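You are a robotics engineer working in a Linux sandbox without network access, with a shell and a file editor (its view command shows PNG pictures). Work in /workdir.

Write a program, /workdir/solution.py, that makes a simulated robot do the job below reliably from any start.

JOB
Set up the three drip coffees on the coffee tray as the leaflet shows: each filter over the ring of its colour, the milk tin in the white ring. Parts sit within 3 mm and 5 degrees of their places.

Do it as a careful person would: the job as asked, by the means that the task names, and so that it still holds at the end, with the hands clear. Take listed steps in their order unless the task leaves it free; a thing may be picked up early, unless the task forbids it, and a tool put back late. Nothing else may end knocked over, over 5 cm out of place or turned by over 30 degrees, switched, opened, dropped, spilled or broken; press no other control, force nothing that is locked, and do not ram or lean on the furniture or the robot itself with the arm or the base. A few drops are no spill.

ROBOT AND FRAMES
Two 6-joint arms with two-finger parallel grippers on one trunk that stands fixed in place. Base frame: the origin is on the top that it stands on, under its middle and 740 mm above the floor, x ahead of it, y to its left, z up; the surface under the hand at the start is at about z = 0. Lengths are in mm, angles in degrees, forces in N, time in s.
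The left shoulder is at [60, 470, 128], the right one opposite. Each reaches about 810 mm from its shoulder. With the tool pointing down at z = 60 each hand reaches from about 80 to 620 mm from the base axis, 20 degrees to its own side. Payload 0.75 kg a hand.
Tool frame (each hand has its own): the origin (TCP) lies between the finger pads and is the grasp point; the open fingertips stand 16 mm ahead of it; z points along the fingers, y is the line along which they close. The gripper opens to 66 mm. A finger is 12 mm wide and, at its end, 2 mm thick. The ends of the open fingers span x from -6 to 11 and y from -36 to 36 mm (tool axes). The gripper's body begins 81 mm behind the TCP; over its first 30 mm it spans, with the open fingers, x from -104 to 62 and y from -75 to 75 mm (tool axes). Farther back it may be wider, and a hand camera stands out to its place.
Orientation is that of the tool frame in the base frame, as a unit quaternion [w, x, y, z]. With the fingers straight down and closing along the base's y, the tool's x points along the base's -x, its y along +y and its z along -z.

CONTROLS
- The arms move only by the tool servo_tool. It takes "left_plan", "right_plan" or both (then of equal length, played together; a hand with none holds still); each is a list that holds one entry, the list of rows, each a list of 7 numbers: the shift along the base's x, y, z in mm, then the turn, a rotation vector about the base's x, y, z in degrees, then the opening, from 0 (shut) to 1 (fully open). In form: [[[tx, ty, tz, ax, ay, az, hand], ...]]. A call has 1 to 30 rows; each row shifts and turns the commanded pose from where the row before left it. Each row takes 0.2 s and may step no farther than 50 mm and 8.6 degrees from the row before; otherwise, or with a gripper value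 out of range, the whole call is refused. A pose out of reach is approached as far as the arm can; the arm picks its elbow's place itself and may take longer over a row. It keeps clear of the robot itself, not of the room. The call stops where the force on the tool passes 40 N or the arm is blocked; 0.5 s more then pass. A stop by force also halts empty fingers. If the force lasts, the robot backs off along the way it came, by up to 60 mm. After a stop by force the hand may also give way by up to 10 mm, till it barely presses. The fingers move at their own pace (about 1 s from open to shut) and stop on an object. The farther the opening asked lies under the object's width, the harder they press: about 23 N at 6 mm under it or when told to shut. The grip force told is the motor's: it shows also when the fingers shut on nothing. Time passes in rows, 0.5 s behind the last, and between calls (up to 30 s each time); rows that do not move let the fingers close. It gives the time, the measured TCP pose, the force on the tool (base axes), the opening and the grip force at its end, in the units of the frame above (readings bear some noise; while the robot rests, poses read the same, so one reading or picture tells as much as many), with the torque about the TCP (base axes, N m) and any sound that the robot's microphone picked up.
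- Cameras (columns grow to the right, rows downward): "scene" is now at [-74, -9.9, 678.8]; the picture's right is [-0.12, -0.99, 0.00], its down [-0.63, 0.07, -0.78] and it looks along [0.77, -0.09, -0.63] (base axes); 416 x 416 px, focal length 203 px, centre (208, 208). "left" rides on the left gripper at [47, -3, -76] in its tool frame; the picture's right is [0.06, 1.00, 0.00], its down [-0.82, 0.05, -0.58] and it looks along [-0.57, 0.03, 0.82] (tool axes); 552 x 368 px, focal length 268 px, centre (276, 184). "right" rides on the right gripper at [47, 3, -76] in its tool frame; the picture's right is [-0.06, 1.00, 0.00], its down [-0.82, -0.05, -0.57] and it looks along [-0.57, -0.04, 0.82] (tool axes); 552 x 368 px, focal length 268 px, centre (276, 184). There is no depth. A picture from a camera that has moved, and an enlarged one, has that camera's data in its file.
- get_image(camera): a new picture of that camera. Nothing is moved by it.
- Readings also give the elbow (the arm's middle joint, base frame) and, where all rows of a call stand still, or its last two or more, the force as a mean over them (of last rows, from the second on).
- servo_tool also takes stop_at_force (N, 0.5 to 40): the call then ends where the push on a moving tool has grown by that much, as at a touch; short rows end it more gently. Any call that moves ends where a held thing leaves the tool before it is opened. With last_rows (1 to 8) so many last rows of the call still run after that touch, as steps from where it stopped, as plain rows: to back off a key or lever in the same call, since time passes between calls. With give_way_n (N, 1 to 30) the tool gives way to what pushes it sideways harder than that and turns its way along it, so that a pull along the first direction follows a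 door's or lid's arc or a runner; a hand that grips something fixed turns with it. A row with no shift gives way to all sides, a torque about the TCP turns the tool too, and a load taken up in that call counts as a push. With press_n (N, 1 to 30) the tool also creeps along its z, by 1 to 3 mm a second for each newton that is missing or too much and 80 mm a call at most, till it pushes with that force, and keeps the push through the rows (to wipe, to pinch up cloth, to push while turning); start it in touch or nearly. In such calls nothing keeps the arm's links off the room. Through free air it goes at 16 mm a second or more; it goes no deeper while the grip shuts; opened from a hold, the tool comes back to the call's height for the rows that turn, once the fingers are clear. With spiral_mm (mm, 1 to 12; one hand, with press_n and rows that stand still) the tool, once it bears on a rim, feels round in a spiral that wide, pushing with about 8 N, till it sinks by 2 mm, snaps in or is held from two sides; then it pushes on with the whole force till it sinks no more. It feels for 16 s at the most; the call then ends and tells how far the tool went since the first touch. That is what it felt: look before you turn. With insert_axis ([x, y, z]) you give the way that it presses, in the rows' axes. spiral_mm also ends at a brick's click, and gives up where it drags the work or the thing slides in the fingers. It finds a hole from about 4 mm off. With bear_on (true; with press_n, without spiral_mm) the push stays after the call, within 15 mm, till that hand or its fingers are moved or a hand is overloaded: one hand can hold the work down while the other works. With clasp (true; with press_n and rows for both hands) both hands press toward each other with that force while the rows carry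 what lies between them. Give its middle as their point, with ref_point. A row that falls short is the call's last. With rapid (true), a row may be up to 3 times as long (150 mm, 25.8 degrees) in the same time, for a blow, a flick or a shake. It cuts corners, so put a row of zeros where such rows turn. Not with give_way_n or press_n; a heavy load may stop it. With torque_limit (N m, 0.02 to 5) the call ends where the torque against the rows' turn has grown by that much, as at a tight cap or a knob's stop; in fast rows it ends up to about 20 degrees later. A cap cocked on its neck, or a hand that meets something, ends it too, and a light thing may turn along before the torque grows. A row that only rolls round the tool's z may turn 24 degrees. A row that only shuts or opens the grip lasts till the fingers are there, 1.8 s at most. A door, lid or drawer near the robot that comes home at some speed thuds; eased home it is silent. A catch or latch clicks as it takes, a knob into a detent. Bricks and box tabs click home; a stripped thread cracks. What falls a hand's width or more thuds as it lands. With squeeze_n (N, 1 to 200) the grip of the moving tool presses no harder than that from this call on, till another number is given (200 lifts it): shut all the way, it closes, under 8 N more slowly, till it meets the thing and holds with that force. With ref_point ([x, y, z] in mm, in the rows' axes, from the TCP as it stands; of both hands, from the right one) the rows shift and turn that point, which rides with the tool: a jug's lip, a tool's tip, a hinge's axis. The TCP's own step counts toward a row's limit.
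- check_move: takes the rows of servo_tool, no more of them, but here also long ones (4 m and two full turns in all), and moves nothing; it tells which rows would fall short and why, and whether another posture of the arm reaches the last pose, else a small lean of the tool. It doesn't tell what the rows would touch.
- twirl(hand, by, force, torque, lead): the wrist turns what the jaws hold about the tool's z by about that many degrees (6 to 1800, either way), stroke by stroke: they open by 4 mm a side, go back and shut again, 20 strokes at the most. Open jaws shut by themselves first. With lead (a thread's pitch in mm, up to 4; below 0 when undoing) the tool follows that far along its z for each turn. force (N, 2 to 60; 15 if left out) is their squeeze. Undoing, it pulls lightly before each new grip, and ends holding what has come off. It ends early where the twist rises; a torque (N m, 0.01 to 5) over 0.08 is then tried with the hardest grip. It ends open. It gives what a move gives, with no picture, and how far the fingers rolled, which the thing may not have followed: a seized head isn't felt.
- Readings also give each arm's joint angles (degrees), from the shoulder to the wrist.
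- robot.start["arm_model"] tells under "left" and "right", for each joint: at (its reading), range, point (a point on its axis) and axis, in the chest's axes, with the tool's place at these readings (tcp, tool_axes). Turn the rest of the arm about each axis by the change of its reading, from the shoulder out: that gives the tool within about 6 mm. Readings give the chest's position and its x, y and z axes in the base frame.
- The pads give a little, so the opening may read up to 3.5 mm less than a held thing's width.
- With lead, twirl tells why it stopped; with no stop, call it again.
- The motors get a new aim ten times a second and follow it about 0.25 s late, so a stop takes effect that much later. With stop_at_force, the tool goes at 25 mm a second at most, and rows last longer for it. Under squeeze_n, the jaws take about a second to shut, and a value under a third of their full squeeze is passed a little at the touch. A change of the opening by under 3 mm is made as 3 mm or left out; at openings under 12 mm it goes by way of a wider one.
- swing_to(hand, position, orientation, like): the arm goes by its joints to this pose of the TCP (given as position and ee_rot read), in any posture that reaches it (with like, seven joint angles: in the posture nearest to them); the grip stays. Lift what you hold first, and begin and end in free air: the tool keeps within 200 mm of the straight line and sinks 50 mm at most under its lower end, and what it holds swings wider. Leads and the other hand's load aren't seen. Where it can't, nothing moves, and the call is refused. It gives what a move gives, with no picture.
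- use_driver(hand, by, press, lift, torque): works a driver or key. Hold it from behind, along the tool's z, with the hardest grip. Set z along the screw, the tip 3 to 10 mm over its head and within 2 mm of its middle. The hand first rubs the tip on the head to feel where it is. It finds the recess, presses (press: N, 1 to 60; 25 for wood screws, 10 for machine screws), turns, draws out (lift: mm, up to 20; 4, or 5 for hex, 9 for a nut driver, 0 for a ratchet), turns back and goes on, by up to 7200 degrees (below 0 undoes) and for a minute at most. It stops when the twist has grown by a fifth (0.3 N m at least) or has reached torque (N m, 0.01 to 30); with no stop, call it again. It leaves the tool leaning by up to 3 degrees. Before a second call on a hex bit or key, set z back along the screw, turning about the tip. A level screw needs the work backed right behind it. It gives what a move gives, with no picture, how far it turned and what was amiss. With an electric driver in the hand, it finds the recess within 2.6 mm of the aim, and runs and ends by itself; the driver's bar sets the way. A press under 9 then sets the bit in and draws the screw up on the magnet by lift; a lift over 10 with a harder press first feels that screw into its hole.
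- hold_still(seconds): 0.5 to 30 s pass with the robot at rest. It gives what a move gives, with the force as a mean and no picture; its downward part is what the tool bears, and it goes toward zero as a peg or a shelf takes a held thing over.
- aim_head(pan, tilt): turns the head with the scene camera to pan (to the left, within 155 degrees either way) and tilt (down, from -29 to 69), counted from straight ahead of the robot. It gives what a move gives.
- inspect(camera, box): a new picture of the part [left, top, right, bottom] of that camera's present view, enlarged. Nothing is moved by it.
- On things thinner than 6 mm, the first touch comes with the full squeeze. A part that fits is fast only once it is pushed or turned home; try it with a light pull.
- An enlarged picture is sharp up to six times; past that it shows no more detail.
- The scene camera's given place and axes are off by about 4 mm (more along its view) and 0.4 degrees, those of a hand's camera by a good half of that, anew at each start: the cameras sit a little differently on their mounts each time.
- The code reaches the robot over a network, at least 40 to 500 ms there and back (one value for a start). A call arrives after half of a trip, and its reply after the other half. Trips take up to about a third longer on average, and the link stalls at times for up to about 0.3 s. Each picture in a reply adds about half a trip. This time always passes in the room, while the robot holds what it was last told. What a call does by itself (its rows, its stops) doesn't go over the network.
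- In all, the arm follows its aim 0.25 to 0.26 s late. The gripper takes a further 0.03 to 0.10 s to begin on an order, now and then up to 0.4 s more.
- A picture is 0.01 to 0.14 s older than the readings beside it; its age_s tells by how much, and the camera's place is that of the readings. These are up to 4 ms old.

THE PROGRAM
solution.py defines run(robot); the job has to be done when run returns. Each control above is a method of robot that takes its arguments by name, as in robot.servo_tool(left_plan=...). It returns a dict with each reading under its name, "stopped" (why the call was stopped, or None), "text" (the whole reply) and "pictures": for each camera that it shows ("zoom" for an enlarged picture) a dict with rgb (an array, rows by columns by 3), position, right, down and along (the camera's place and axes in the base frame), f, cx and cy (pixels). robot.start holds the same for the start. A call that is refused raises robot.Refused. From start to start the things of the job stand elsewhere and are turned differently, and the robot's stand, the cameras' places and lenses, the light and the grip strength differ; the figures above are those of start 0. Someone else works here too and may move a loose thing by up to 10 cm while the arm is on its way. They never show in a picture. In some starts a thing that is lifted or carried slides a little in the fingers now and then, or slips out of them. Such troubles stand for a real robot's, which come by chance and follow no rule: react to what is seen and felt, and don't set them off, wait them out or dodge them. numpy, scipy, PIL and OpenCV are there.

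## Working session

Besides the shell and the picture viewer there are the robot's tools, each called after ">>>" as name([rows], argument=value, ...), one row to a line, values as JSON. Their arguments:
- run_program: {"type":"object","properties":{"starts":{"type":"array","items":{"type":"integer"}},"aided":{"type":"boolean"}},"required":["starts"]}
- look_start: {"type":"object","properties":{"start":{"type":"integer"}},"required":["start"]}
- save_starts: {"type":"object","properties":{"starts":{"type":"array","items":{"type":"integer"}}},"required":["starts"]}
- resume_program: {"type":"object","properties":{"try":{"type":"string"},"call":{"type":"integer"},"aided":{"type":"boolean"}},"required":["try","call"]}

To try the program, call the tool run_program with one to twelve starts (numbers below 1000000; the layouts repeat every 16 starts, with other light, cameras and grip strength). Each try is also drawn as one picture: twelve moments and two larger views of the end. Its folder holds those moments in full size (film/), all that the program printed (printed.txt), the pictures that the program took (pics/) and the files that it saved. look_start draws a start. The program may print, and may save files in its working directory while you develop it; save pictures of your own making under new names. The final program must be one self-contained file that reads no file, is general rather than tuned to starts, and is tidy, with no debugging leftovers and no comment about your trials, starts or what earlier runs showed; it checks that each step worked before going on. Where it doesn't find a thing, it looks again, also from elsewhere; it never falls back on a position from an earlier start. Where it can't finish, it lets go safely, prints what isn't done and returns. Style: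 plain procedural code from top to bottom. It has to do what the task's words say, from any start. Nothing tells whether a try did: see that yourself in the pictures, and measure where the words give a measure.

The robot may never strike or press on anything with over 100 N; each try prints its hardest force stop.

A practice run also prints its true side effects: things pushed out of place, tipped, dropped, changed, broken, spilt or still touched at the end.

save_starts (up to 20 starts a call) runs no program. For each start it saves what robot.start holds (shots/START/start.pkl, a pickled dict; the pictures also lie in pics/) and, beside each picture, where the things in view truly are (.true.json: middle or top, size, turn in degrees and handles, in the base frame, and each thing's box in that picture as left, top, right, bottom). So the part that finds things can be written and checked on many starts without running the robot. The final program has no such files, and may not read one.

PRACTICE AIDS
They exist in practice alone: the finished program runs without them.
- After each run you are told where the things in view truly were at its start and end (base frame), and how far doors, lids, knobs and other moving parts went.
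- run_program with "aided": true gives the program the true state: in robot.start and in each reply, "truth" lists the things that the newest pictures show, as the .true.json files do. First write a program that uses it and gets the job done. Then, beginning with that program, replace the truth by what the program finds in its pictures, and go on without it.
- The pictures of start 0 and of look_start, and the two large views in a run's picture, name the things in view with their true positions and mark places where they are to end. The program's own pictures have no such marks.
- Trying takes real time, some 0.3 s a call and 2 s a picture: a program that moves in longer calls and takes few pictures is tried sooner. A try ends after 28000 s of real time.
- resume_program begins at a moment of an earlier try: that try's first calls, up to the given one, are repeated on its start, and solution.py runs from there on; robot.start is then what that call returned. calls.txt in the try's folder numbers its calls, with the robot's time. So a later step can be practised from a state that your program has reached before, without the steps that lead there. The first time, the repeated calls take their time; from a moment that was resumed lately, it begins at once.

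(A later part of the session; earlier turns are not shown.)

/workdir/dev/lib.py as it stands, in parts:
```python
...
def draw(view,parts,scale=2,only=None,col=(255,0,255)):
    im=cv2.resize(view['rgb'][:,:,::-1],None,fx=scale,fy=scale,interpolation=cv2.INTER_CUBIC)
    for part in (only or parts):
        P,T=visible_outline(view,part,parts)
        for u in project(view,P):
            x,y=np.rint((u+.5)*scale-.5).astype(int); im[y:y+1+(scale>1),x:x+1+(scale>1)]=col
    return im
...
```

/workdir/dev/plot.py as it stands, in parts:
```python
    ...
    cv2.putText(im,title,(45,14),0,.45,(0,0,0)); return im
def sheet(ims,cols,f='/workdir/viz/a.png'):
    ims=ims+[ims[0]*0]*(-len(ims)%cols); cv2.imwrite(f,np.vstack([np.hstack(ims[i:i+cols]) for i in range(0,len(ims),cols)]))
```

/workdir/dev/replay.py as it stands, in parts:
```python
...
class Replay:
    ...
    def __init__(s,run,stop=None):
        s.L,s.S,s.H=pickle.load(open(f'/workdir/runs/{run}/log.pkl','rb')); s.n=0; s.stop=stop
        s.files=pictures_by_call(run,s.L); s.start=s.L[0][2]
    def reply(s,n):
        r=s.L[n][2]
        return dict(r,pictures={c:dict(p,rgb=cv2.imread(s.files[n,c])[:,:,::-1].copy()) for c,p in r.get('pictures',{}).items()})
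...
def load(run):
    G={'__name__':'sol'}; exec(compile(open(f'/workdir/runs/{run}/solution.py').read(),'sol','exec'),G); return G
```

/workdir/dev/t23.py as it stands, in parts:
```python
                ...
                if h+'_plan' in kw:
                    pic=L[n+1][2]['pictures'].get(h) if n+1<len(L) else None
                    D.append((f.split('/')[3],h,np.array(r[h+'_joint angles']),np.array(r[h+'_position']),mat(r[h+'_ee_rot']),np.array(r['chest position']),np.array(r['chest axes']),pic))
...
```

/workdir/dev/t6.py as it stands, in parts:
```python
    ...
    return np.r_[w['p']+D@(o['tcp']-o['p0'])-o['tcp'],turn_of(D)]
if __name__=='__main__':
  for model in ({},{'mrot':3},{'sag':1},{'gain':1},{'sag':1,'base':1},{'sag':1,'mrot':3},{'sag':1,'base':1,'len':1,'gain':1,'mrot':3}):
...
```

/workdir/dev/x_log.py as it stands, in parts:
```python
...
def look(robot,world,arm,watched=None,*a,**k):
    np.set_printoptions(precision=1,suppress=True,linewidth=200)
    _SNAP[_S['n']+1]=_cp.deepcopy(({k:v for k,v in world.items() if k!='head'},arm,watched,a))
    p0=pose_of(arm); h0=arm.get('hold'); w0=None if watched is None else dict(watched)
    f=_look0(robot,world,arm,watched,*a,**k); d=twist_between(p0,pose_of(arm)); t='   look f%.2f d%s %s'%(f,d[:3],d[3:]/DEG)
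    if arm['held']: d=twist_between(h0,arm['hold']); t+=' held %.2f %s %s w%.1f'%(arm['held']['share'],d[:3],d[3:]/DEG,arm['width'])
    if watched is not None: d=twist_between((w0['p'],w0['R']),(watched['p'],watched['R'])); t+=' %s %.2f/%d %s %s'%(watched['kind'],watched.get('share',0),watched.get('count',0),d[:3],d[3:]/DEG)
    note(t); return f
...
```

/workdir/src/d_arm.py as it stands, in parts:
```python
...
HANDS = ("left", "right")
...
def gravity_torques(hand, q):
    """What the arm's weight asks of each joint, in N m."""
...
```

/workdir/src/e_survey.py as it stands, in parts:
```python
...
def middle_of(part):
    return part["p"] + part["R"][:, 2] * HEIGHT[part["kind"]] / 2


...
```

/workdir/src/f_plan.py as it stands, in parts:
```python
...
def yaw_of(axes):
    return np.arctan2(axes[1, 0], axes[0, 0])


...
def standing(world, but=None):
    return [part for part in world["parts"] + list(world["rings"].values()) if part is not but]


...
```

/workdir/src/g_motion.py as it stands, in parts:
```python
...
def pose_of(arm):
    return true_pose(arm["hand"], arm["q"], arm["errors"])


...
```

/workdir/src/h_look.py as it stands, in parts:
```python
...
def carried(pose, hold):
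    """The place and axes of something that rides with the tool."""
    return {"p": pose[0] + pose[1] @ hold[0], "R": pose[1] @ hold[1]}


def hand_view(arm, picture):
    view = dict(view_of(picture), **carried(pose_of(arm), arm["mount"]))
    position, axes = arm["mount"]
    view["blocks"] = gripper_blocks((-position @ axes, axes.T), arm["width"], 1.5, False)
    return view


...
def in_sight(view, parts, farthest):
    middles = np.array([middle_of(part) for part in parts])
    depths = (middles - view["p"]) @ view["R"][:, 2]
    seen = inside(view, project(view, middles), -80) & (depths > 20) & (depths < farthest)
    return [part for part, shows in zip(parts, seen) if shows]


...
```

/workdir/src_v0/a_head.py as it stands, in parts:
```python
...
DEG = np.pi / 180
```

```bash
cd /workdir/dev; cat > track.py <<'E'
# track.py RUN... : changes of parts on the tray over time (needs aided run)
import pickle,sys,re,numpy as np
def placed(truth):
    tray=[t for t in truth if 'tray' in t['name']]
    out={}
    for t in truth:
        c=np.array(t['centre']); k=[k for k in('glass','tin','plate','chamber','disc','lid') if k in t['name'].split()]
        if not k or not TR: continue
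        d=(c[:2]-TR[0])@TR[1]
        if np.abs(np.abs(d)-52).max()<8 and abs(c[2]-dict(glass=62,tin=48,plate=105,chamber=135,disc=142,lid=175)[k[0]])<3.5:
            ring={(1,1):'white',(1,-1):'teal',(-1,1):'gold',(-1,-1):'red'}[tuple(np.sign(d).astype(int))]
            out[k[0]+':'+ring]=(d-52*np.sign(d),(t['yaw']-TR[2]+90)%180-90 if k[0]=='chamber' else 0,t['tilt'],c[2])
    return out
for run in sys.argv[1:]:
    L,S,H=pickle.load(open(f'/workdir/runs/{run}/log.pkl','rb')); TR=None; last={}; hist={}
    notes=open(f'/workdir/runs/{run}/notes.txt').read().split('\n')
    moves=[(int(l.split()[0]),l.split()[3].split(':')[0]+':'+l.split('->')[1].split()[0]) for l in notes if ' MOVE ' in l]
    oks=[(int(l.split()[0]),l.split('off')[1]) for l in notes if 'ok off' in l]
    for n,(name,kw,r) in enumerate(L):
        if not r.get('pictures'): continue
        for t in r.get('truth',[]):
            if 'tray' in t['name']: a=np.radians(t['yaw']-90); TR=(np.array(t['centre'][:2]),np.array([[np.cos(a),-np.sin(a)],[np.sin(a),np.cos(a)]]),t['yaw'])
        for k,v in placed(r.get('truth',[])).items():
            if k not in last or np.abs(v[0]-last[k][0]).max()>.1 or abs(v[1]-last[k][1])>.5 or v[2]!=last[k][2]:
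                mv=[m for c,m in moves if c<n][-1]
                hist.setdefault(k,[]).append('%d%s(%.0f,%.0f%s%s)'%(n,'' if mv==k else '['+mv+']',*v[0],' y%d'%v[1] if 'cham' in k else '',' t%d'%v[2] if v[2] else '')); last[k]=v
    print('==',run)
    for k,h in hist.items():
        est=[o for c,o in oks if [m for cc,m in moves if cc<c][-1]==k]
        print('  %-13s'%k,' '.join(h),'| est',re.sub(' +',' ',est[-1]) if est else '')
E
python3 track.py 014_start13 014_start6 014_start5 014_start7
```

```text
== 014_start13
  glass:teal    183(0,0) 245[plate:teal](1,0) 248[plate:teal](0,0) 446[disc:red](1,0) | est  [ 0.4 -0. 0. ] 
  glass:gold    204(1,-1 t1) 207(1,-1) | est  [ 0.1 -0.8 0. ] 
  glass:red     226(1,0) | est  [0.6 0.3 0. ] 
  plate:teal    243(1,1 t1) 245(1,1) 248(2,-1) 303[chamber:teal](2,0) | est  [ 1.7 -0.6 73.7] 
  plate:gold    264(2,0) 266(0,0 t1) 268(1,1) 272(-1,0) 481[lid:gold](0,0) | est  [-0.8 0. 73.5] 
  plate:red     286(1,0) 289(2,-1) 443[disc:red](3,0) 446[disc:red](2,0) 508[lid:red](2,-1) | est  [ 1.8 -0.8 73.5] 
  chamber:teal  303(1,0 y0) 306(2,0 y0) | est  [ 1.3 -0. 82.2] yaw 0.3
  chamber:gold  326(-1,-1 y0) 481[lid:gold](0,0 y0 t1) 484[lid:gold](0,0 y0) | est  [-1.4 -0.6 82.3] yaw 0.3
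  chamber:red   346(2,0 y7) 349(2,-1 y7) 443[disc:red](3,0 y7 t1) 446[disc:red](3,0 y7) 508[lid:red](2,0 y7) 510[lid:red](3,-1 y7) 513[lid:red](3,0 y7) | est  [ 1.4 -0.4 82.2] yaw 0.3
  disc:teal     374(0,0) | est  [ -0.3 0.5 104.4] 
  disc:gold     398(1,0) 401(0,0) 481[lid:gold](1,0 t1) 484[lid:gold](1,0) | est  [ -0.8 0.8 104.6] 
  tin:white     418[disc:red](1,-1) | est  [0.1 0.2 0. ] 
  disc:red      443(2,0 t1) 446(1,0) 510[lid:red](2,-1) 513[lid:red](1,-1) | est  [ 0.6 -0.2 104.4] 
  lid:teal      459(1,0) | est  [ 1.3 0.4 138.5] 
  lid:gold      479(0,0 t3) 481(1,0 t1) 484(1,0) | est  [ 0.1 -0.3 138.7] 
  lid:red       506(3,-1 t3) 508(2,-2 t2) 510(3,-2) | est  [ 2.8 -1.6 138.3] 
== 014_start6
  glass:teal    101(-1,-1) | est  [-0.6 -0.3 0. ] 
  glass:gold    124(1,0) | est  [ 1. -0.2 0. ] 
  glass:red     143(0,0) 383[disc:red](1,0) 387[disc:red](0,0) | est  [0.2 0.3 0. ] 
  plate:teal    165(0,0 t1) 167(0,0) 307[disc:teal](0,-1) 404[lid:teal](1,0) 408[lid:teal](0,0) 412[lid:teal](1,0) | est  [ 0.8 0.7 73.7] 
  plate:gold    189(1,-2) 256[chamber:gold](2,0) 330[disc:gold](3,0) | est  [ 1.3 -1.7 73.5] 
  plate:red     209(2,1) 211(1,1) 214(-1,1) 283[chamber:red](0,0) 383[disc:red](1,1) 387[disc:red](1,0) | est  [-1. 1.2 73.5] 
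  chamber:teal  234(0,1 y0) 307[disc:teal](-1,0 y0) 404[lid:teal](0,1 y-1) 406[lid:teal](0,1 y0) | est  [ 0.1 1.4 82.3] yaw 0.0
  chamber:gold  254(2,-2 y-3 t2) 256(2,0 y-2 t2) 259(2,0 y-3) 330[disc:gold](3,0 y-3) 434[lid:gold](3,0 y-4) | est  [ 1.5 -0.7 82.1] yaw -2.0
  chamber:red   283(1,-1 y0) 383[disc:red](2,0 y0) 387[disc:red](2,-1 y1) 455[lid:red](2,-1 y1 t1) 457[lid:red](2,-1 y2 t1) 461[lid:red](1,0 y2) | est  [ 0.7 -0.7 82.1] yaw -0.3
  disc:teal     307(0,0 t1) 310(0,0) 404[lid:teal](1,1) 406[lid:teal](1,0) 408[lid:teal](0,0) 412[lid:teal](1,0) | est  [ -0.5 0.4 104.2] 
  disc:gold     330(2,0) 431[lid:gold](2,1) | est  [ 0.7 1.1 104.2] 
  disc:red      379(1,0) 381(2,-1) 383(3,1) 387(3,0) 455[lid:red](3,-1 t1) 461[lid:red](2,0) | est  [ 2. 0.6 104.3] 
  lid:teal      404(2,0 t3) 406(2,1 t2) 408(1,1 t3) 412(1,1) | est  [ 1. 1.6 138.1] 
  lid:gold      427(3,1 t3) 429(3,0 t2) 431(3,1) 434(3,0) | est  [ 2.3 0.9 138.2] 
  tin:white     439[lid:red](1,0) | est  [0.6 0.2 0. ] 
  lid:red       453(1,0 t5) 455(1,-1 t5) 457(1,-2 t5) 461(1,-1) | est  [ 0.6 -0.8 138.2] 
== 014_start5
  glass:teal    105(0,0) | est  [-0. -0.1 0. ] 
  glass:gold    127(0,0 t1) 130(0,0) | est  [-0.3 -0. 0. ] 
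  glass:red     148(1,0 t1) 150(1,0) | est  [ 0.9 -0.1 0. ] 
  plate:teal    167(0,1) 378[lid:teal](1,1) | est  [ 0.5 1.4 73.6] 
  plate:gold    188(0,-1) 191(0,0) 255[chamber:gold](0,-1) 406[lid:gold](0,0) 409[lid:gold](1,0) | est  [ 0. -0.4 73.5] 
  plate:red     211(2,0) 214(2,1) | est  [ 2.2 1.1 73.5] 
  chamber:teal  229(0,2 y0) 300[disc:teal](0,1 y0) 302[disc:teal](1,2 y0) 378[lid:teal](2,2 y1) 380[lid:teal](1,2 y1) | est  [-0.1 1.7 82.2] yaw 0.1
  chamber:gold  252(0,0 y0) 406[lid:gold](1,1 y0 t1) 409[lid:gold](1,1 y0) | est  [-0.2 0.3 82.4] yaw -0.2
  chamber:red   277(3,2 y-1) 430[lid:red](2,2 y-1) | est  [ 2.5 2.1 82.2] yaw -0.1
  disc:teal     302(0,1) 378[lid:teal](1,1) | est  [ -0.5 1.2 104.2] 
  disc:gold     330(-1,-1 t1) 332(0,-1) 406[lid:gold](0,0 t1) 409[lid:gold](1,0) | est  [ -1. -0.2 104.5] 
  disc:red      355(3,2) | est  [ 2.9 1.9 104.2] 
  lid:teal      376(2,3 t3) 378(3,3 t3) 380(3,3) | est  [ 2.8 3.1 138.3] 
  lid:gold      406(2,1 t1) 409(2,1) | est  [ 1.6 1.1 138.5] 
  lid:red       430(3,2) 433(2,2) | est  [ 2.5 1.8 138.2] 
== 014_start7
  glass:teal    153(1,0) | est  [ 0.6 -0.2 0. ] 
  glass:gold    185(1,-1) | est  [ 0.5 -0.6 0. ] 
  glass:red     204(-1,0) | est  [-1. 0.1 0. ] 
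  plate:teal    225(0,0) 228(2,-1) 288[chamber:teal](3,0) 291[chamber:teal](2,0) 350[disc:teal](1,0) 416[lid:teal](1,1) | est  [ 2.4 -1.3 73.6] 
  plate:gold    248(0,-1 t2) 251(0,-1) 308[chamber:gold](1,-1) 311[chamber:gold](1,0) 368[disc:gold](2,-2) 440[lid:gold](2,-1) | est  [ 0.4 -0.8 73.5] 
  plate:red     266(0,2) 269(1,0) 328[chamber:red](0,0) | est  [ 0.7 -0. 73.5] 
  chamber:teal  288(2,0 y-1) 291(2,-1 y-1) 345[disc:teal](2,0 y-1) 350[disc:teal](1,0 y0) 419[lid:teal](1,1 y0) | est  [ 2. -1.2 82. ] yaw -0.5
  chamber:gold  306(1,0 y0) 308(2,-1 y0 t1) 311(2,-1 y0) 368[disc:gold](3,-3 y-1) 435[lid:gold](3,-2 y-1 t1) 440[lid:gold](3,-2 y-1) | est  [ 1.5 -1.8 82.3] yaw -0.3
  chamber:red   328(0,0 y0) 396[disc:red](1,0 y0) 464[lid:red](0,0 y0) | est  [ 0.2 -0.3 82.1] yaw 0.4
  disc:teal     347(2,2) 350(1,1) 416[lid:teal](1,2) | est  [ 1.4 0.3 104.1] 
  disc:gold     371(2,-2) 435[lid:gold](3,-1 t1) 437[lid:gold](3,0 t1) 440[lid:gold](3,-1) | est  [ 1.5 -0.7 104.4] 
  disc:red      396(0,0) | est  [ -0.5 -0. 104.4] 
  lid:teal      416(1,1 t1) 419(1,1) | est  [ 2.3 0.2 138.1] 
  lid:gold      435(4,-2 t3) 437(3,-1 t1) 440(3,-1) | est  [ 3. -2.3 138.3] 
  lid:red       459(0,0 t2) 461(0,-1 t1) 464(0,0) | est  [ -0.1 -1.6 138.3] 
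```

```bash
cd /workdir; sed -n '/^4[34][0-9] MOVE.*lid:red/,/ok off/p' runs/014_start6/notes.txt | cut -c1-170;  sed -n '/^32[0-9] MOVE.*chamber:red/,/ok off/p' runs/014_start13/notes.txt | cut -c1-170; grep "MOVE.*chamber:red" runs/014_start13/notes.txt; cat > dev/showlook.py <<'E'
# showlook.py RUN n1 n2 ... : redo these looks with the present src and draw the outlines
from lib import *
from replay import *
import copy
def redo(R,n):
    world,arm,watched,a=copy.deepcopy(R.S[n]); R.n=n-1
    f=look(R,world,arm,watched,*a); pic=R.reply(n)['pictures'][arm['hand']]
    if arm['held']: arm['held'].update(carried(pose_of(arm),arm['hold']))
    return world,arm,watched,hand_view(arm,pic),f
if __name__=='__main__':
    R=Replay(sys.argv[1]); ims=[]
    for n in map(int,sys.argv[2:]):
        world,arm,watched,view,f=redo(R,n); parts=standing(world)
        im=draw(view,parts,1.5 if 0 else 1,only=in_sight(view,parts,650)); cv2.putText(im,'%d f%.2f'%(n,f),(4,360),0,.5,(0,255,255),1); ims.append(im)
    cols=min(3,len(ims)); ims+=[ims[0]*0]*(-len(ims)%cols)
    cv2.imwrite('/workdir/viz/a.png',np.vstack([np.hstack(ims[i:i+cols]) for i in range(0,len(ims),cols)]))
E
grep -n "^3[234][0-9] .*look" runs/014_start13/notes.txt | cut -c1-30 | tr '\n' ' '
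```

```text
434 MOVE t874 lid:red [673.  76.   4.] -> red left lean 56 take 0 put 0 cost 19
439    look f0.66 d[0.8 0.2 0.1] [ 0.1  0.1 -0. ] lid 0.78/104 [-0.6 -0.3  0.6] [-0.1 -0.   0. ]
440    reach True 1 [-1.3  0.1 -0.1]
441    reach True 1 [ 0.2  0.3 -0. ]
444    look f0.00 d[-0.  -0.   0.1] [ 0.  0. -0.] held 0.62 [-1.3 -0.9 -0.1] [ 1.1 -3.  -1.5] w14.8
447    look f0.74 d[-0.7 -0.2 -0.4] [0.  0.1 0. ] held 0.59 [-0.3  0.2  0.2] [-0.4 -1.4  0.4] w14.8 chamber 0.88/70 [ 0.7  0.5 -0.1] [-0.1  0.2 -0. ]
451    reach True 4 [ 0.3 -0.1 -1.3]
452    follow True [-0.6 -0.7  1.5]
453    look f0.74 d[ 0.4 -0.  -0. ] [-0.  0. -0.] held 0.70 [-0.6  0.1 -0.5] [ 0.6 -3.9 -0.3] w14.8
454    follow True [-0.1 -0.6  3.4]
455    look f0.72 d[-0.   0.  -0.1] [-0.  0. -0.] held 0.65 [-0.1  0.1  0.4] [ 0.3 -1.2 -0.1] w14.8
456    follow True [-0.1 -0.7  2.9]
457    look f0.73 d[0.1 0.2 0. ] [ 0.  0. -0.] held 0.66 [-0.3 -0.1  0.5] [ 0.1 -0.9 -0.2] w14.8
458    follow True [ 0.  -0.8  2.9]
461    look f0.74 d[0. 0. 0.] [ 0. -0.  0.] lid 0.73/123 [-0.4  0.5  0.1] [-0.1  0.2  0. ]
461    ok off [  0.6  -0.8 138.2] 
329 MOVE t673 chamber:red [ 558. -416.    8.] -> red right lean 8 take 0 put 0 cost 0
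332    look f0.89 d[-0.  -0.  -0.2] [-0.  0.  0.] chamber 0.97/179 [0.2 0.1 0.4] [ 0.1 -0.  -0. ]
333    reach True 1 [ 0.4 -0.4 -1. ]
334    reach True 1 [-0.6 -0.9 -0. ]
337    look f0.41 d[-0.   0.1  0. ] [ 0. -0.  0.] held 0.92 [-0. -0. -0.] [-0.   0.2  0.3] w56.3
340    look f0.81 d[-0.3  0.  -0.4] [0. 0. 0.] held 0.76 [0.1 0.3 0.9] [-0.4 -0.  -0.5] w55.7 plate 0.87/109 [-0.  -0.1  0.2] [ 0.  0. -0.]
344    reach True 4 [ 0.1  0.2 -0.5]
345    follow True [-0.   0.1  1. ]
346    look f0.82 d[ 0.  -0.1  0.1] [ 0.  0. -0.] held 0.77 [ 0.2 -0.1 -0.1] [ 0.1  0.2 -0. ] w55.7
349    look f0.84 d[-0.1  0.1  0.3] [ 0.1 -0.   0. ] chamber 0.82/177 [0.1 0.4 0.4] [0.3 0.3 0.3]
349    ok off [ 1.4 -0.4 82.2] yaw 0.3
 39 MOVE t82 chamber:red [400.  92.   8.] -> [485. -67.  22.] left lean 36 take -84 put 9 cost 18
 68 MOVE t146 chamber:red [484. -67.  22.] -> [ 556. -417.    8.] right lean 14 take 0 put 1 cost 4
329 MOVE t673 chamber:red [ 558. -416.    8.] -> red right lean 8 take 0 put 0 cost 0
162:326    look f0.81 d[0.  0. 163:329    look f0.82 d[ 0.1 - 166:332    look f0.89 d[-0.  - 169:337    look f0.41 d[-0.    170:340    look f0.81 d[-0.3   173:346    look f0.82 d[ 0.  - 174:349    look f0.84 d[-0.1   
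```

```bash
cd /workdir/dev; export OMP_NUM_THREADS=1; python3 showlook.py 014_start13 332 337 349; cp ../viz/a.png /tmp/a1.png; python3 showlook.py 014_start6 439 444 447; python3 -c "
import cv2,numpy as np; cv2.imwrite('../viz/a.png',np.vstack([cv2.imread('/tmp/a1.png'),cv2.imread('../viz/a.png')]))"
```

```text
(no output)
```

View /workdir/viz/a.png

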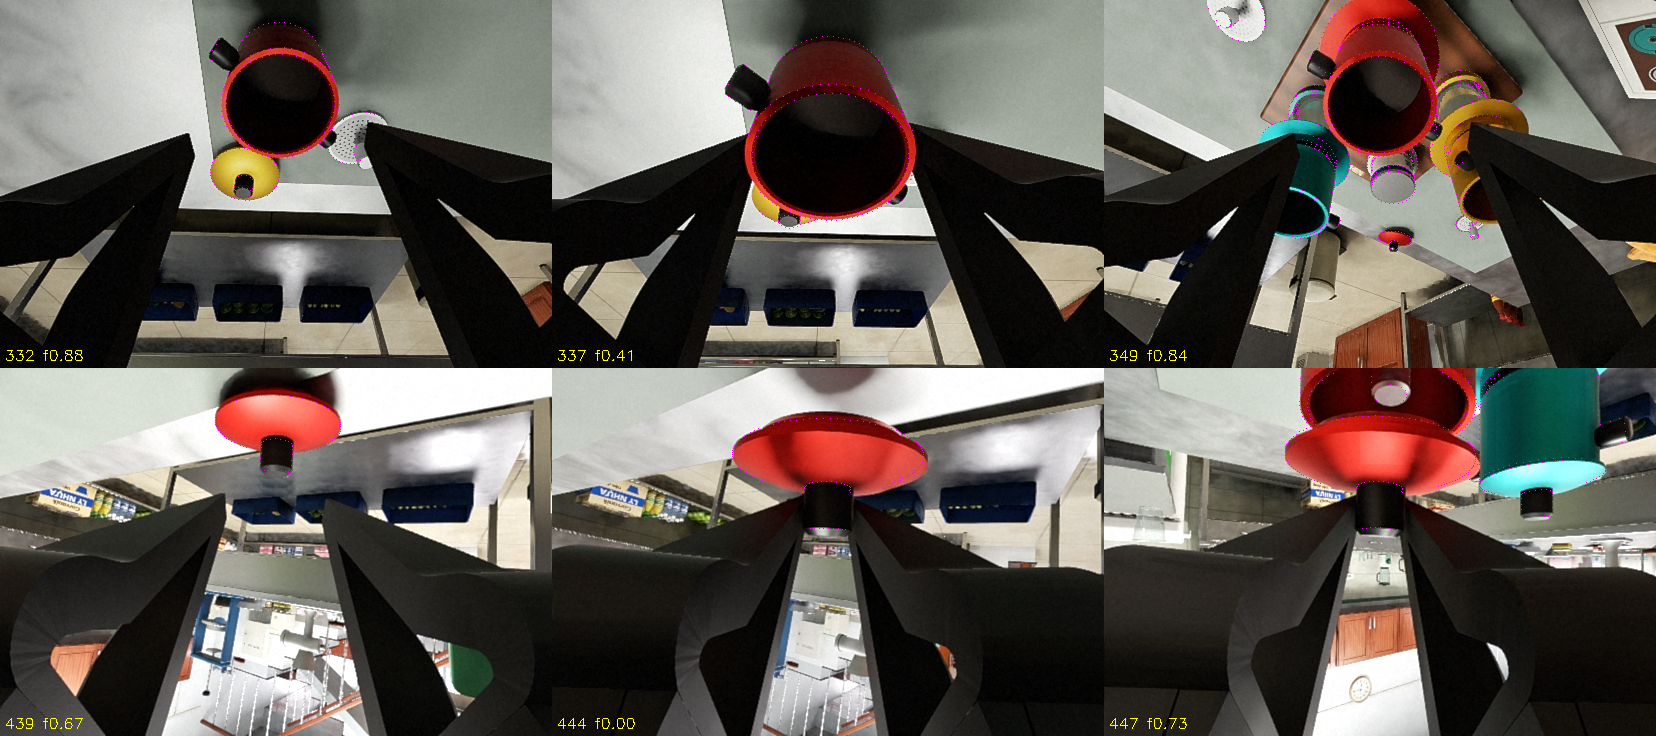

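```bash
cd /workdir/dev; export OMP_NUM_THREADS=1; cat > t31.py <<'E'
from lib import *
from replay import *
for run in sorted(glob.glob('../runs/014*')):
    L,S,H=pickle.load(open(run+'/log.pkl','rb')); first=S[min(S)][0]
    print(run[8:],'handles',[p.get('handles') for p in first['parts'] if p['kind']=='chamber'],len(first['parts']))
    notes=open(run+'/notes.txt').read().split('\n'); moves=[(int(l.split()[0]),l) for l in notes if ' MOVE ' in l]
    known=[]; pos=None
    for n,(name,kw,r) in enumerate(L):
        if 'left_position' in r: pos=r['left_position'],r['right_position']
        if not r.get('pictures'): continue
        for t in r.get('truth',[]):
            c=np.array(t['centre'])
            if 'shirt' in t['name'] or any(k==t['name'] and np.linalg.norm(c-o)<4 for k,o in known): continue
            known.append((t['name'],c))
            if n>16 and c[2]<50 and min(np.linalg.norm(c[:2]-p[:2]) for p in np.array(pos))>45 and min(np.linalg.norm(middle_of(p)-c) for p in S[max([k for k in S if k<=n] or [min(S)])][0]['parts'])>16: print('   ',n,t['name'],c,t['tilt'],[m[:70] for k,m in moves if k<n][-1])
E
python3 t31.py; python3 showlook.py 014_start8 100
```

```text
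014_start10 handles [True, True, True] 16
    122 teal filter lid [488. -77.  37.] 0 100 MOVE t208 lid:teal [500. 189.   8.] -> [481. -68.  22.] left lean 
014_start12 handles [True, True, True] 16
    78 small drip glass [ 312. -333.   27.] 87  57 MOVE t109 glass: [ 366. -405.    8.] -> teal right lean 24 take 0 
014_start13 handles [True, True, True] 16
014_start14 handles [True, True, True] 16
014_start15 handles [True, True, True] 16
    368 coffee board [501. -18.   4.] 0 365 MOVE t809 disc: [716. 286.   0.] -> teal left lean 52 take -12 put
014_start2 handles [True, True, True] 16
014_start3 handles [True, True, True] 16
014_start5 handles [True, True, True] 16
014_start6 handles [True, True, True] 16
    439 coffee board [502. -20.   4.] 0 434 MOVE t874 lid:red [673.  76.   4.] -> red left lean 56 take 0 put 
014_start7 handles [True, True, True] 16
    160 small drip glass [423. 321.  48.] 0 156 MOVE t298 glass: [477. 243.   8.] -> gold left lean 19 take 0 put 
014_start8 handles [True, True, True] 16
```

View /workdir/viz/a.png

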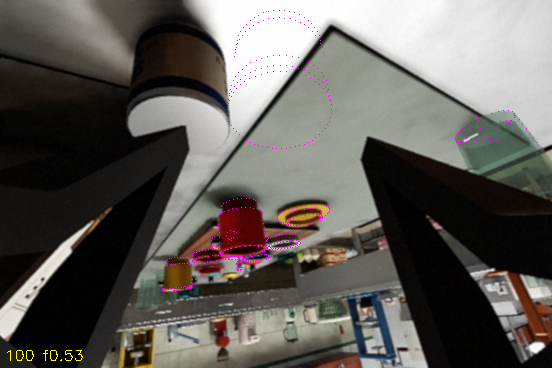

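```bash
cd /workdir/dev; export OMP_NUM_THREADS=1; cat > t32.py <<'E'
from showlook import *
R=Replay('014_start13'); ims=[]
for n in (54,66,71,332,337,349):
    n=min(k for k in R.S if k>=n)
    world,arm,watched,view,f=redo(R,n); parts=standing(world); ch=[p for p in parts if p['kind']=='chamber' and p['colour']=='red'][0]
    tr=[t for t in R.L[n][2]['truth'] if t['name']=='red filter chamber']
    print(n,ch.get('handles'),yaw_of(ch['R'])/DEG%180,tr and tr[0]['yaw']%180)
    ims.append(draw(view,parts,2,only=[ch],col=(0,255,0))[:450,280:830])
cv2.imwrite('../viz/a.png',np.vstack([np.hstack(ims[:3]),np.hstack(ims[3:])]))
E
python3 t32.py
```

```text
55 True 0.6242044197943424 0.0
68 True 89.35636744288306 90.0
73 True 89.42357597619574 90.0
332 True 52.49583801379289 53.0
337 True 52.287634611270704 53.0
349 True 90.21543237448584 97.0
```

View /workdir/viz/a.png

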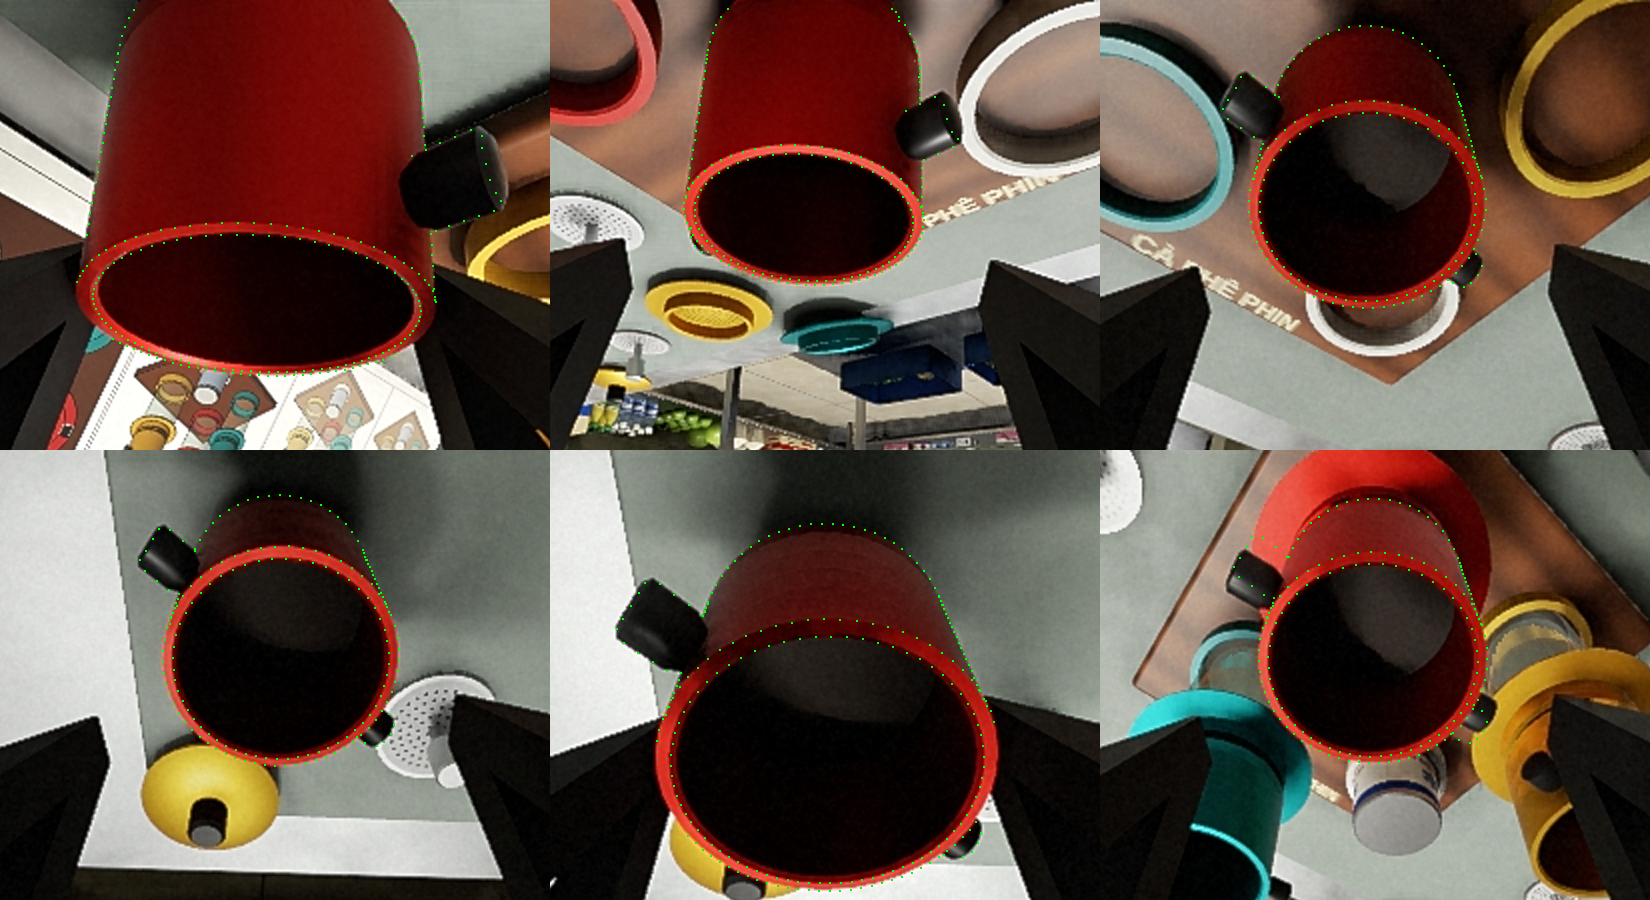

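```bash
cd /workdir/dev; export OMP_NUM_THREADS=1; cat > t33.py <<'E'
from lib import *
out=pickle.load(open('/tmp/joint.pkl','rb'))
def rows(j,sel):
    X=[]
    for o in sel:
        if len(o['path'])<6: continue
        moved=(o['q']-o['q0'])[j]/DEG; d=np.diff(o['path'][:,j])
        if abs(moved)>1 and (np.sign(d[-4:])==np.sign(moved)).all() and abs(d[-4:].sum())>.3*DEG and o['q'][2]>40*DEG:
            X.append((gravity_torques(o['hand'],o['q'])[j],np.sign(moved),(o['path'][-1]-o['q'])[j]/DEG))
    return np.array(X)
C={}
for j in range(6):
    X=rows(j,out); A=np.c_[np.ones(len(X)),X[:,0],X[:,1],X[:,1]*abs(X[:,0])]; C[j]=c=np.linalg.lstsq(A,X[:,2],rcond=None)[0]; print(j,len(X),np.round(c,3),(X[:,2]-A@c).std())
for run in sorted({o['run'] for o in out}):
  for h in HANDS:
    s=''
    for j in (0,1,2):
        X=rows(j,[o for o in out if o['run']==run and o['hand']==h]); A=np.c_[np.ones(len(X)),X[:,0],X[:,1],X[:,1]*abs(X[:,0])]; r=X[:,2]-A@C[j]
        s+=' | %5.2f %5.2f sd %.2f'%(r[X[:,1]<0].mean(),r[X[:,1]>0].mean(),np.r_[r[X[:,1]<0]-r[X[:,1]<0].mean(),r[X[:,1]>0]-r[X[:,1]>0].mean()].std())
    print('%-12s %-5s'%(run,h),s)
E
python3 t33.py 2>/dev/null
```

```text
0 267 [-0.01  0.    0.36  0.  ] 0.21169729516599328
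1 929 [-0.07 -0.17  0.15  0.09] 0.24050815098536044
2 939 [-0.83  0.1  -0.01  0.14] 0.446067880605447
3 203 [-0.04 -1.62  0.01  0.65] 0.37881553233814724
4 1165 [-0.06 -0.78  0.11  0.1 ] 0.33737205911718104
5 224 [ 0.03  0.    0.21 -0.  ] 0.4133271058358758
014_start10  left   | -0.02 -0.00 sd 0.16 |  0.06  0.06 sd 0.18 | -0.06 -0.25 sd 0.52
014_start10  right  |  0.13 -0.04 sd 0.10 |  0.14  0.08 sd 0.16 | -0.07  0.21 sd 0.31
014_start12  left   |   nan  0.13 sd 0.04 | -0.09  0.03 sd 0.26 | -0.15  0.20 sd 0.48
014_start12  right  |  0.29  0.05 sd 0.00 | -0.03  0.07 sd 0.09 | -0.07  0.20 sd 0.28
014_start13  left   |  0.12  0.09 sd 0.21 |  0.16  0.23 sd 0.23 | -0.21 -0.26 sd 0.61
014_start13  right  |  0.17  0.01 sd 0.13 |  0.19  0.18 sd 0.17 | -0.22 -0.11 sd 0.34
014_start14  left   |  0.05  0.20 sd 0.18 | -0.14 -0.18 sd 0.18 |  0.32  0.04 sd 0.33
014_start14  right  | -0.22 -0.15 sd 0.17 |  0.12  0.14 sd 0.20 | -0.32 -0.22 sd 0.40
014_start15  left   |  0.03 -0.03 sd 0.22 |  0.12  0.14 sd 0.24 | -0.50 -0.43 sd 0.51
014_start15  right  |  0.08  0.34 sd 0.22 | -0.02 -0.10 sd 0.24 |  0.14 -0.14 sd 0.42
014_start2   left   | -0.01  0.03 sd 0.14 | -0.08 -0.21 sd 0.19 |  0.31  0.08 sd 0.39
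014_start2   right  | -0.09  0.10 sd 0.22 | -0.05 -0.12 sd 0.17 |  0.11  0.06 sd 0.42
014_start3   left   |  0.11 -0.14 sd 0.20 | -0.05 -0.02 sd 0.18 | -0.03  0.07 sd 0.34
014_start3   right  | -0.11 -0.08 sd 0.12 | -0.08 -0.10 sd 0.21 |  0.14  0.38 sd 0.35
014_start5   left   |  0.39  0.11 sd 0.12 |  0.26  0.35 sd 0.16 | -0.25 -0.45 sd 0.32
014_start5   right  |  0.14 -0.08 sd 0.16 | -0.07 -0.02 sd 0.19 |  0.13  0.22 sd 0.43
014_start6   left   |  0.01 -0.04 sd 0.13 | -0.12 -0.13 sd 0.17 |  0.36  0.10 sd 0.39
014_start6   right  | -0.15 -0.11 sd 0.14 |  0.02  0.01 sd 0.19 | -0.11  0.01 sd 0.35
014_start7   left   |  0.03  0.22 sd 0.09 |  0.01 -0.05 sd 0.20 |  0.20  0.17 sd 0.44
014_start7   right  | -0.05 -0.10 sd 0.23 | -0.22 -0.25 sd 0.22 |  0.20  0.08 sd 0.35
014_start8   left   |   nan -0.23 sd 0.15 | -0.04 -0.06 sd 0.10 |  0.19  0.12 sd 0.19
014_start8   right  | -0.13 -0.06 sd 0.18 |  0.07  0.17 sd 0.18 | -0.22 -0.34 sd 0.23
```

```bash
cd /workdir
cat > dev/t34.py <<'E'
import glob,re,numpy as np
for f in sorted(glob.glob('/workdir/runs/014*/notes.txt')):
    k=0
    for l in open(f):
        if ' MOVE ' in l: mv=l.split()[3]+' '+l.split('lean')[1].split()[0]; k=0
        m=re.search(r'look f(\S+) .* held (\S+) \[(.*?)\] \[(.*?)\] w(\S+)',l)
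        if m:
            k+=1; d=np.array(m[3].split(),float); a=np.array(m[4].split(),float)
            if k<=2 and (np.linalg.norm(d)>2.2 or np.linalg.norm(a)>3.5 or float(m[2])<.55): print(f.split('/')[3][4:],l.split()[0],mv,'k',k,'f',m[1],'share',m[2],d,a,m[5])
E
python3 dev/t34.py; cat > dev/t35.py <<'E'
import glob,re,numpy as np,collections
D=collections.defaultdict(list)
for f in sorted(glob.glob('/workdir/runs/014*/notes.txt')):
    for l in open(f):
        if ' MOVE ' in l: kind=l.split()[3].split(':')[0]; k=0
        if ' look ' in l:
            m=re.search(r'held (\S+) .* w(\S+)',l)
            if m: k+=1; D[kind,'held%d'%min(k,3)].append(float(m[1])); D[kind,'w'].append(float(m[2]))
            m=re.search(r'(\w+) (\S+)/(\d+)',l)
            if m: D[kind,('before','x','seat','after')[min(k,3)]].append(float(m[2])); D[kind,('before','x','seat','after')[min(k,3)]+'n'].append(int(m[3]))
for k in sorted(D): print(k,np.percentile(D[k],[0,10,50,100]).round(2))
E
python3 dev/t35.py
```

```text
start10 70 disc: 52 k 1 f 0.43 share 0.81 [-3.  -0.2 -0.4] [-0.1 -0.5 -0.1] 11.6
start12 49 tin: 24 k 2 f 0.72 share 0.83 [ 1.5 -0.   2.2] [ 0.1  0.9 -0. ] 49.0
start13 32 plate:gold 68 k 2 f 0.17 share 0.74 [ 3.3  0.5 -7.3] [ 0.4 -1.3  0.3] 54.6
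start13 151 tin: 36 k 2 f 0.81 share 0.96 [4.2 1.3 4.6] [-1.4 -0.2  1. ] 49.6
start13 471 lid:gold 24 k 1 f 0.00 share 0.79 [-2.2 -0.2  0.3] [ 0.3 -3.  -0.2] 14.7
start14 54 disc: 56 k 1 f 0.49 share 0.70 [ -0.2  -0.1 -10. ] [-0.1 -1.1 -0.1] 9.5
start14 143 lid:red 14 k 1 f 0.84 share 0.79 [ 1.2 -0.   0.1] [-0.1 -3.9  0. ] 14.8
start14 473 lid:gold 28 k 1 f 0.00 share 0.81 [-2.5  0.   0.3] [-0.2 -3.4  0. ] 14.8
start2 218 plate:gold 14 k 1 f 0.33 share 0.79 [-2.8 -0.   0.8] [ 0.3 -0.2  0.1] 55.2
start2 309 chamber:red 36 k 2 f 0.61 share 0.66 [ 4.1 -0.3  6.8] [-0.1 -0.5 -0.5] 55.5
start2 427 lid:gold 32 k 1 f 0.00 share 0.70 [-0.1  0.1 -2.5] [-0.5 -0.   0.2] 14.7
start5 292 disc: 28 k 2 f 0.80 share 0.88 [1.8 0.  2.8] [-0.1  0.   0. ] 11.8
start6 249 chamber:gold 28 k 2 f 0.66 share 0.64 [ 2.5 -0.   0.4] [-0.1  1.3  0.2] 55.2
start6 444 lid:red 56 k 1 f 0.00 share 0.62 [-1.3 -0.9 -0.1] [ 1.1 -3.  -1.5] 14.8
start8 147 glass: 8 k 2 f 0.69 share 0.64 [ -2.5   0.6 -11.9] [-0.3 -1.5  0.1] 54.3
start8 169 glass: 0 k 2 f 0.71 share 0.79 [ 0.2  0.7 -5.5] [-0.5  0.2  0.1] 55.2
('chamber', 'after') [0.7  0.8  0.89 0.95]
('chamber', 'aftern') [168. 176. 184. 200.]
('chamber', 'before') [0.61 0.8  0.87 0.97]
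('chamber', 'beforen') [166. 179. 186. 207.]
('chamber', 'held1') [0.66 0.78 0.86 0.95]
('chamber', 'held2') [0.64 0.74 0.84 0.96]
('chamber', 'held3') [0.63 0.65 0.82 0.96]
('chamber', 'seat') [0.55 0.69 0.83 0.97]
('chamber', 'seatn') [  9.   15.3  31.  109. ]
('chamber', 'w') [55.2 55.4 56.1 56.4]
('disc', 'after') [0.71 0.77 0.86 0.96]
('disc', 'aftern') [ 36.  47.  59. 115.]
('disc', 'before') [0.23 0.83 0.92 0.98]
('disc', 'beforen') [ 87.  89.  92. 109.]
('disc', 'held1') [0.7  0.78 0.89 0.97]
('disc', 'held2') [0.73 0.77 0.89 0.94]
('disc', 'held3') [0.68 0.74 0.87 0.96]
('disc', 'seat') [0.69 0.74 0.88 0.98]
('disc', 'seatn') [ 53.   62.3  99.  125. ]
('disc', 'w') [ 9.1 11.7 11.8 12. ]
('glass', 'after') [0.58 0.64 0.78 0.89]
('glass', 'aftern') [224.  228.8 244.  256. ]
('glass', 'before') [0.05 0.62 0.72 0.82]
('glass', 'beforen') [216. 229. 247. 256.]
('glass', 'held1') [0.58 0.63 0.71 0.83]
('glass', 'held2') [0.61 0.65 0.76 0.81]
('glass', 'held3') [0.65 0.66 0.76 0.89]
('glass', 'w') [54.3 55.8 56.6 57. ]
('lid', 'after') [0.73 0.75 0.81 0.9 ]
('lid', 'aftern') [106. 110. 114. 123.]
('lid', 'before') [0.36 0.68 0.82 0.9 ]
('lid', 'beforen') [ 81. 108. 113. 118.]
('lid', 'held1') [0.59 0.66 0.75 0.86]
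('lid', 'held2') [0.57 0.68 0.75 0.82]
('lid', 'held3') [0.62 0.66 0.73 0.86]
('lid', 'seat') [0.43 0.86 0.88 0.95]
('lid', 'seatn') [34.  49.8 68.5 85. ]
('lid', 'w') [14.4 14.7 14.7 15. ]
('plate', 'after') [0.5  0.73 0.79 0.84]
('plate', 'aftern') [263.  267.4 272.  283. ]
('plate', 'before') [0.75 0.8  0.82 0.86]
('plate', 'beforen') [263. 268. 273. 283.]
('plate', 'held1') [0.6  0.69 0.82 0.91]
('plate', 'held2') [0.65 0.72 0.81 0.91]
('plate', 'held3') [0.6  0.7  0.8  0.92]
('plate', 'seat') [0.   0.   0.78 0.99]
('plate', 'seatn') [ 0.  0. 27. 60.]
('plate', 'w') [54.3  54.42 55.   55.2 ]
('tin', 'after') [0.45 0.66 0.8  0.87]
('tin', 'aftern') [115.  128.6 141.  148. ]
('tin', 'before') [0.08 0.66 0.86 0.91]
('tin', 'beforen') [128.  140.6 157.  164. ]
('tin', 'held1') [0.86 0.88 0.91 0.93]
('tin', 'held2') [0.83 0.85 0.92 0.97]
('tin', 'held3') [0.74 0.81 0.88 0.96]
('tin', 'w') [49.  49.2 49.3 49.6]
```

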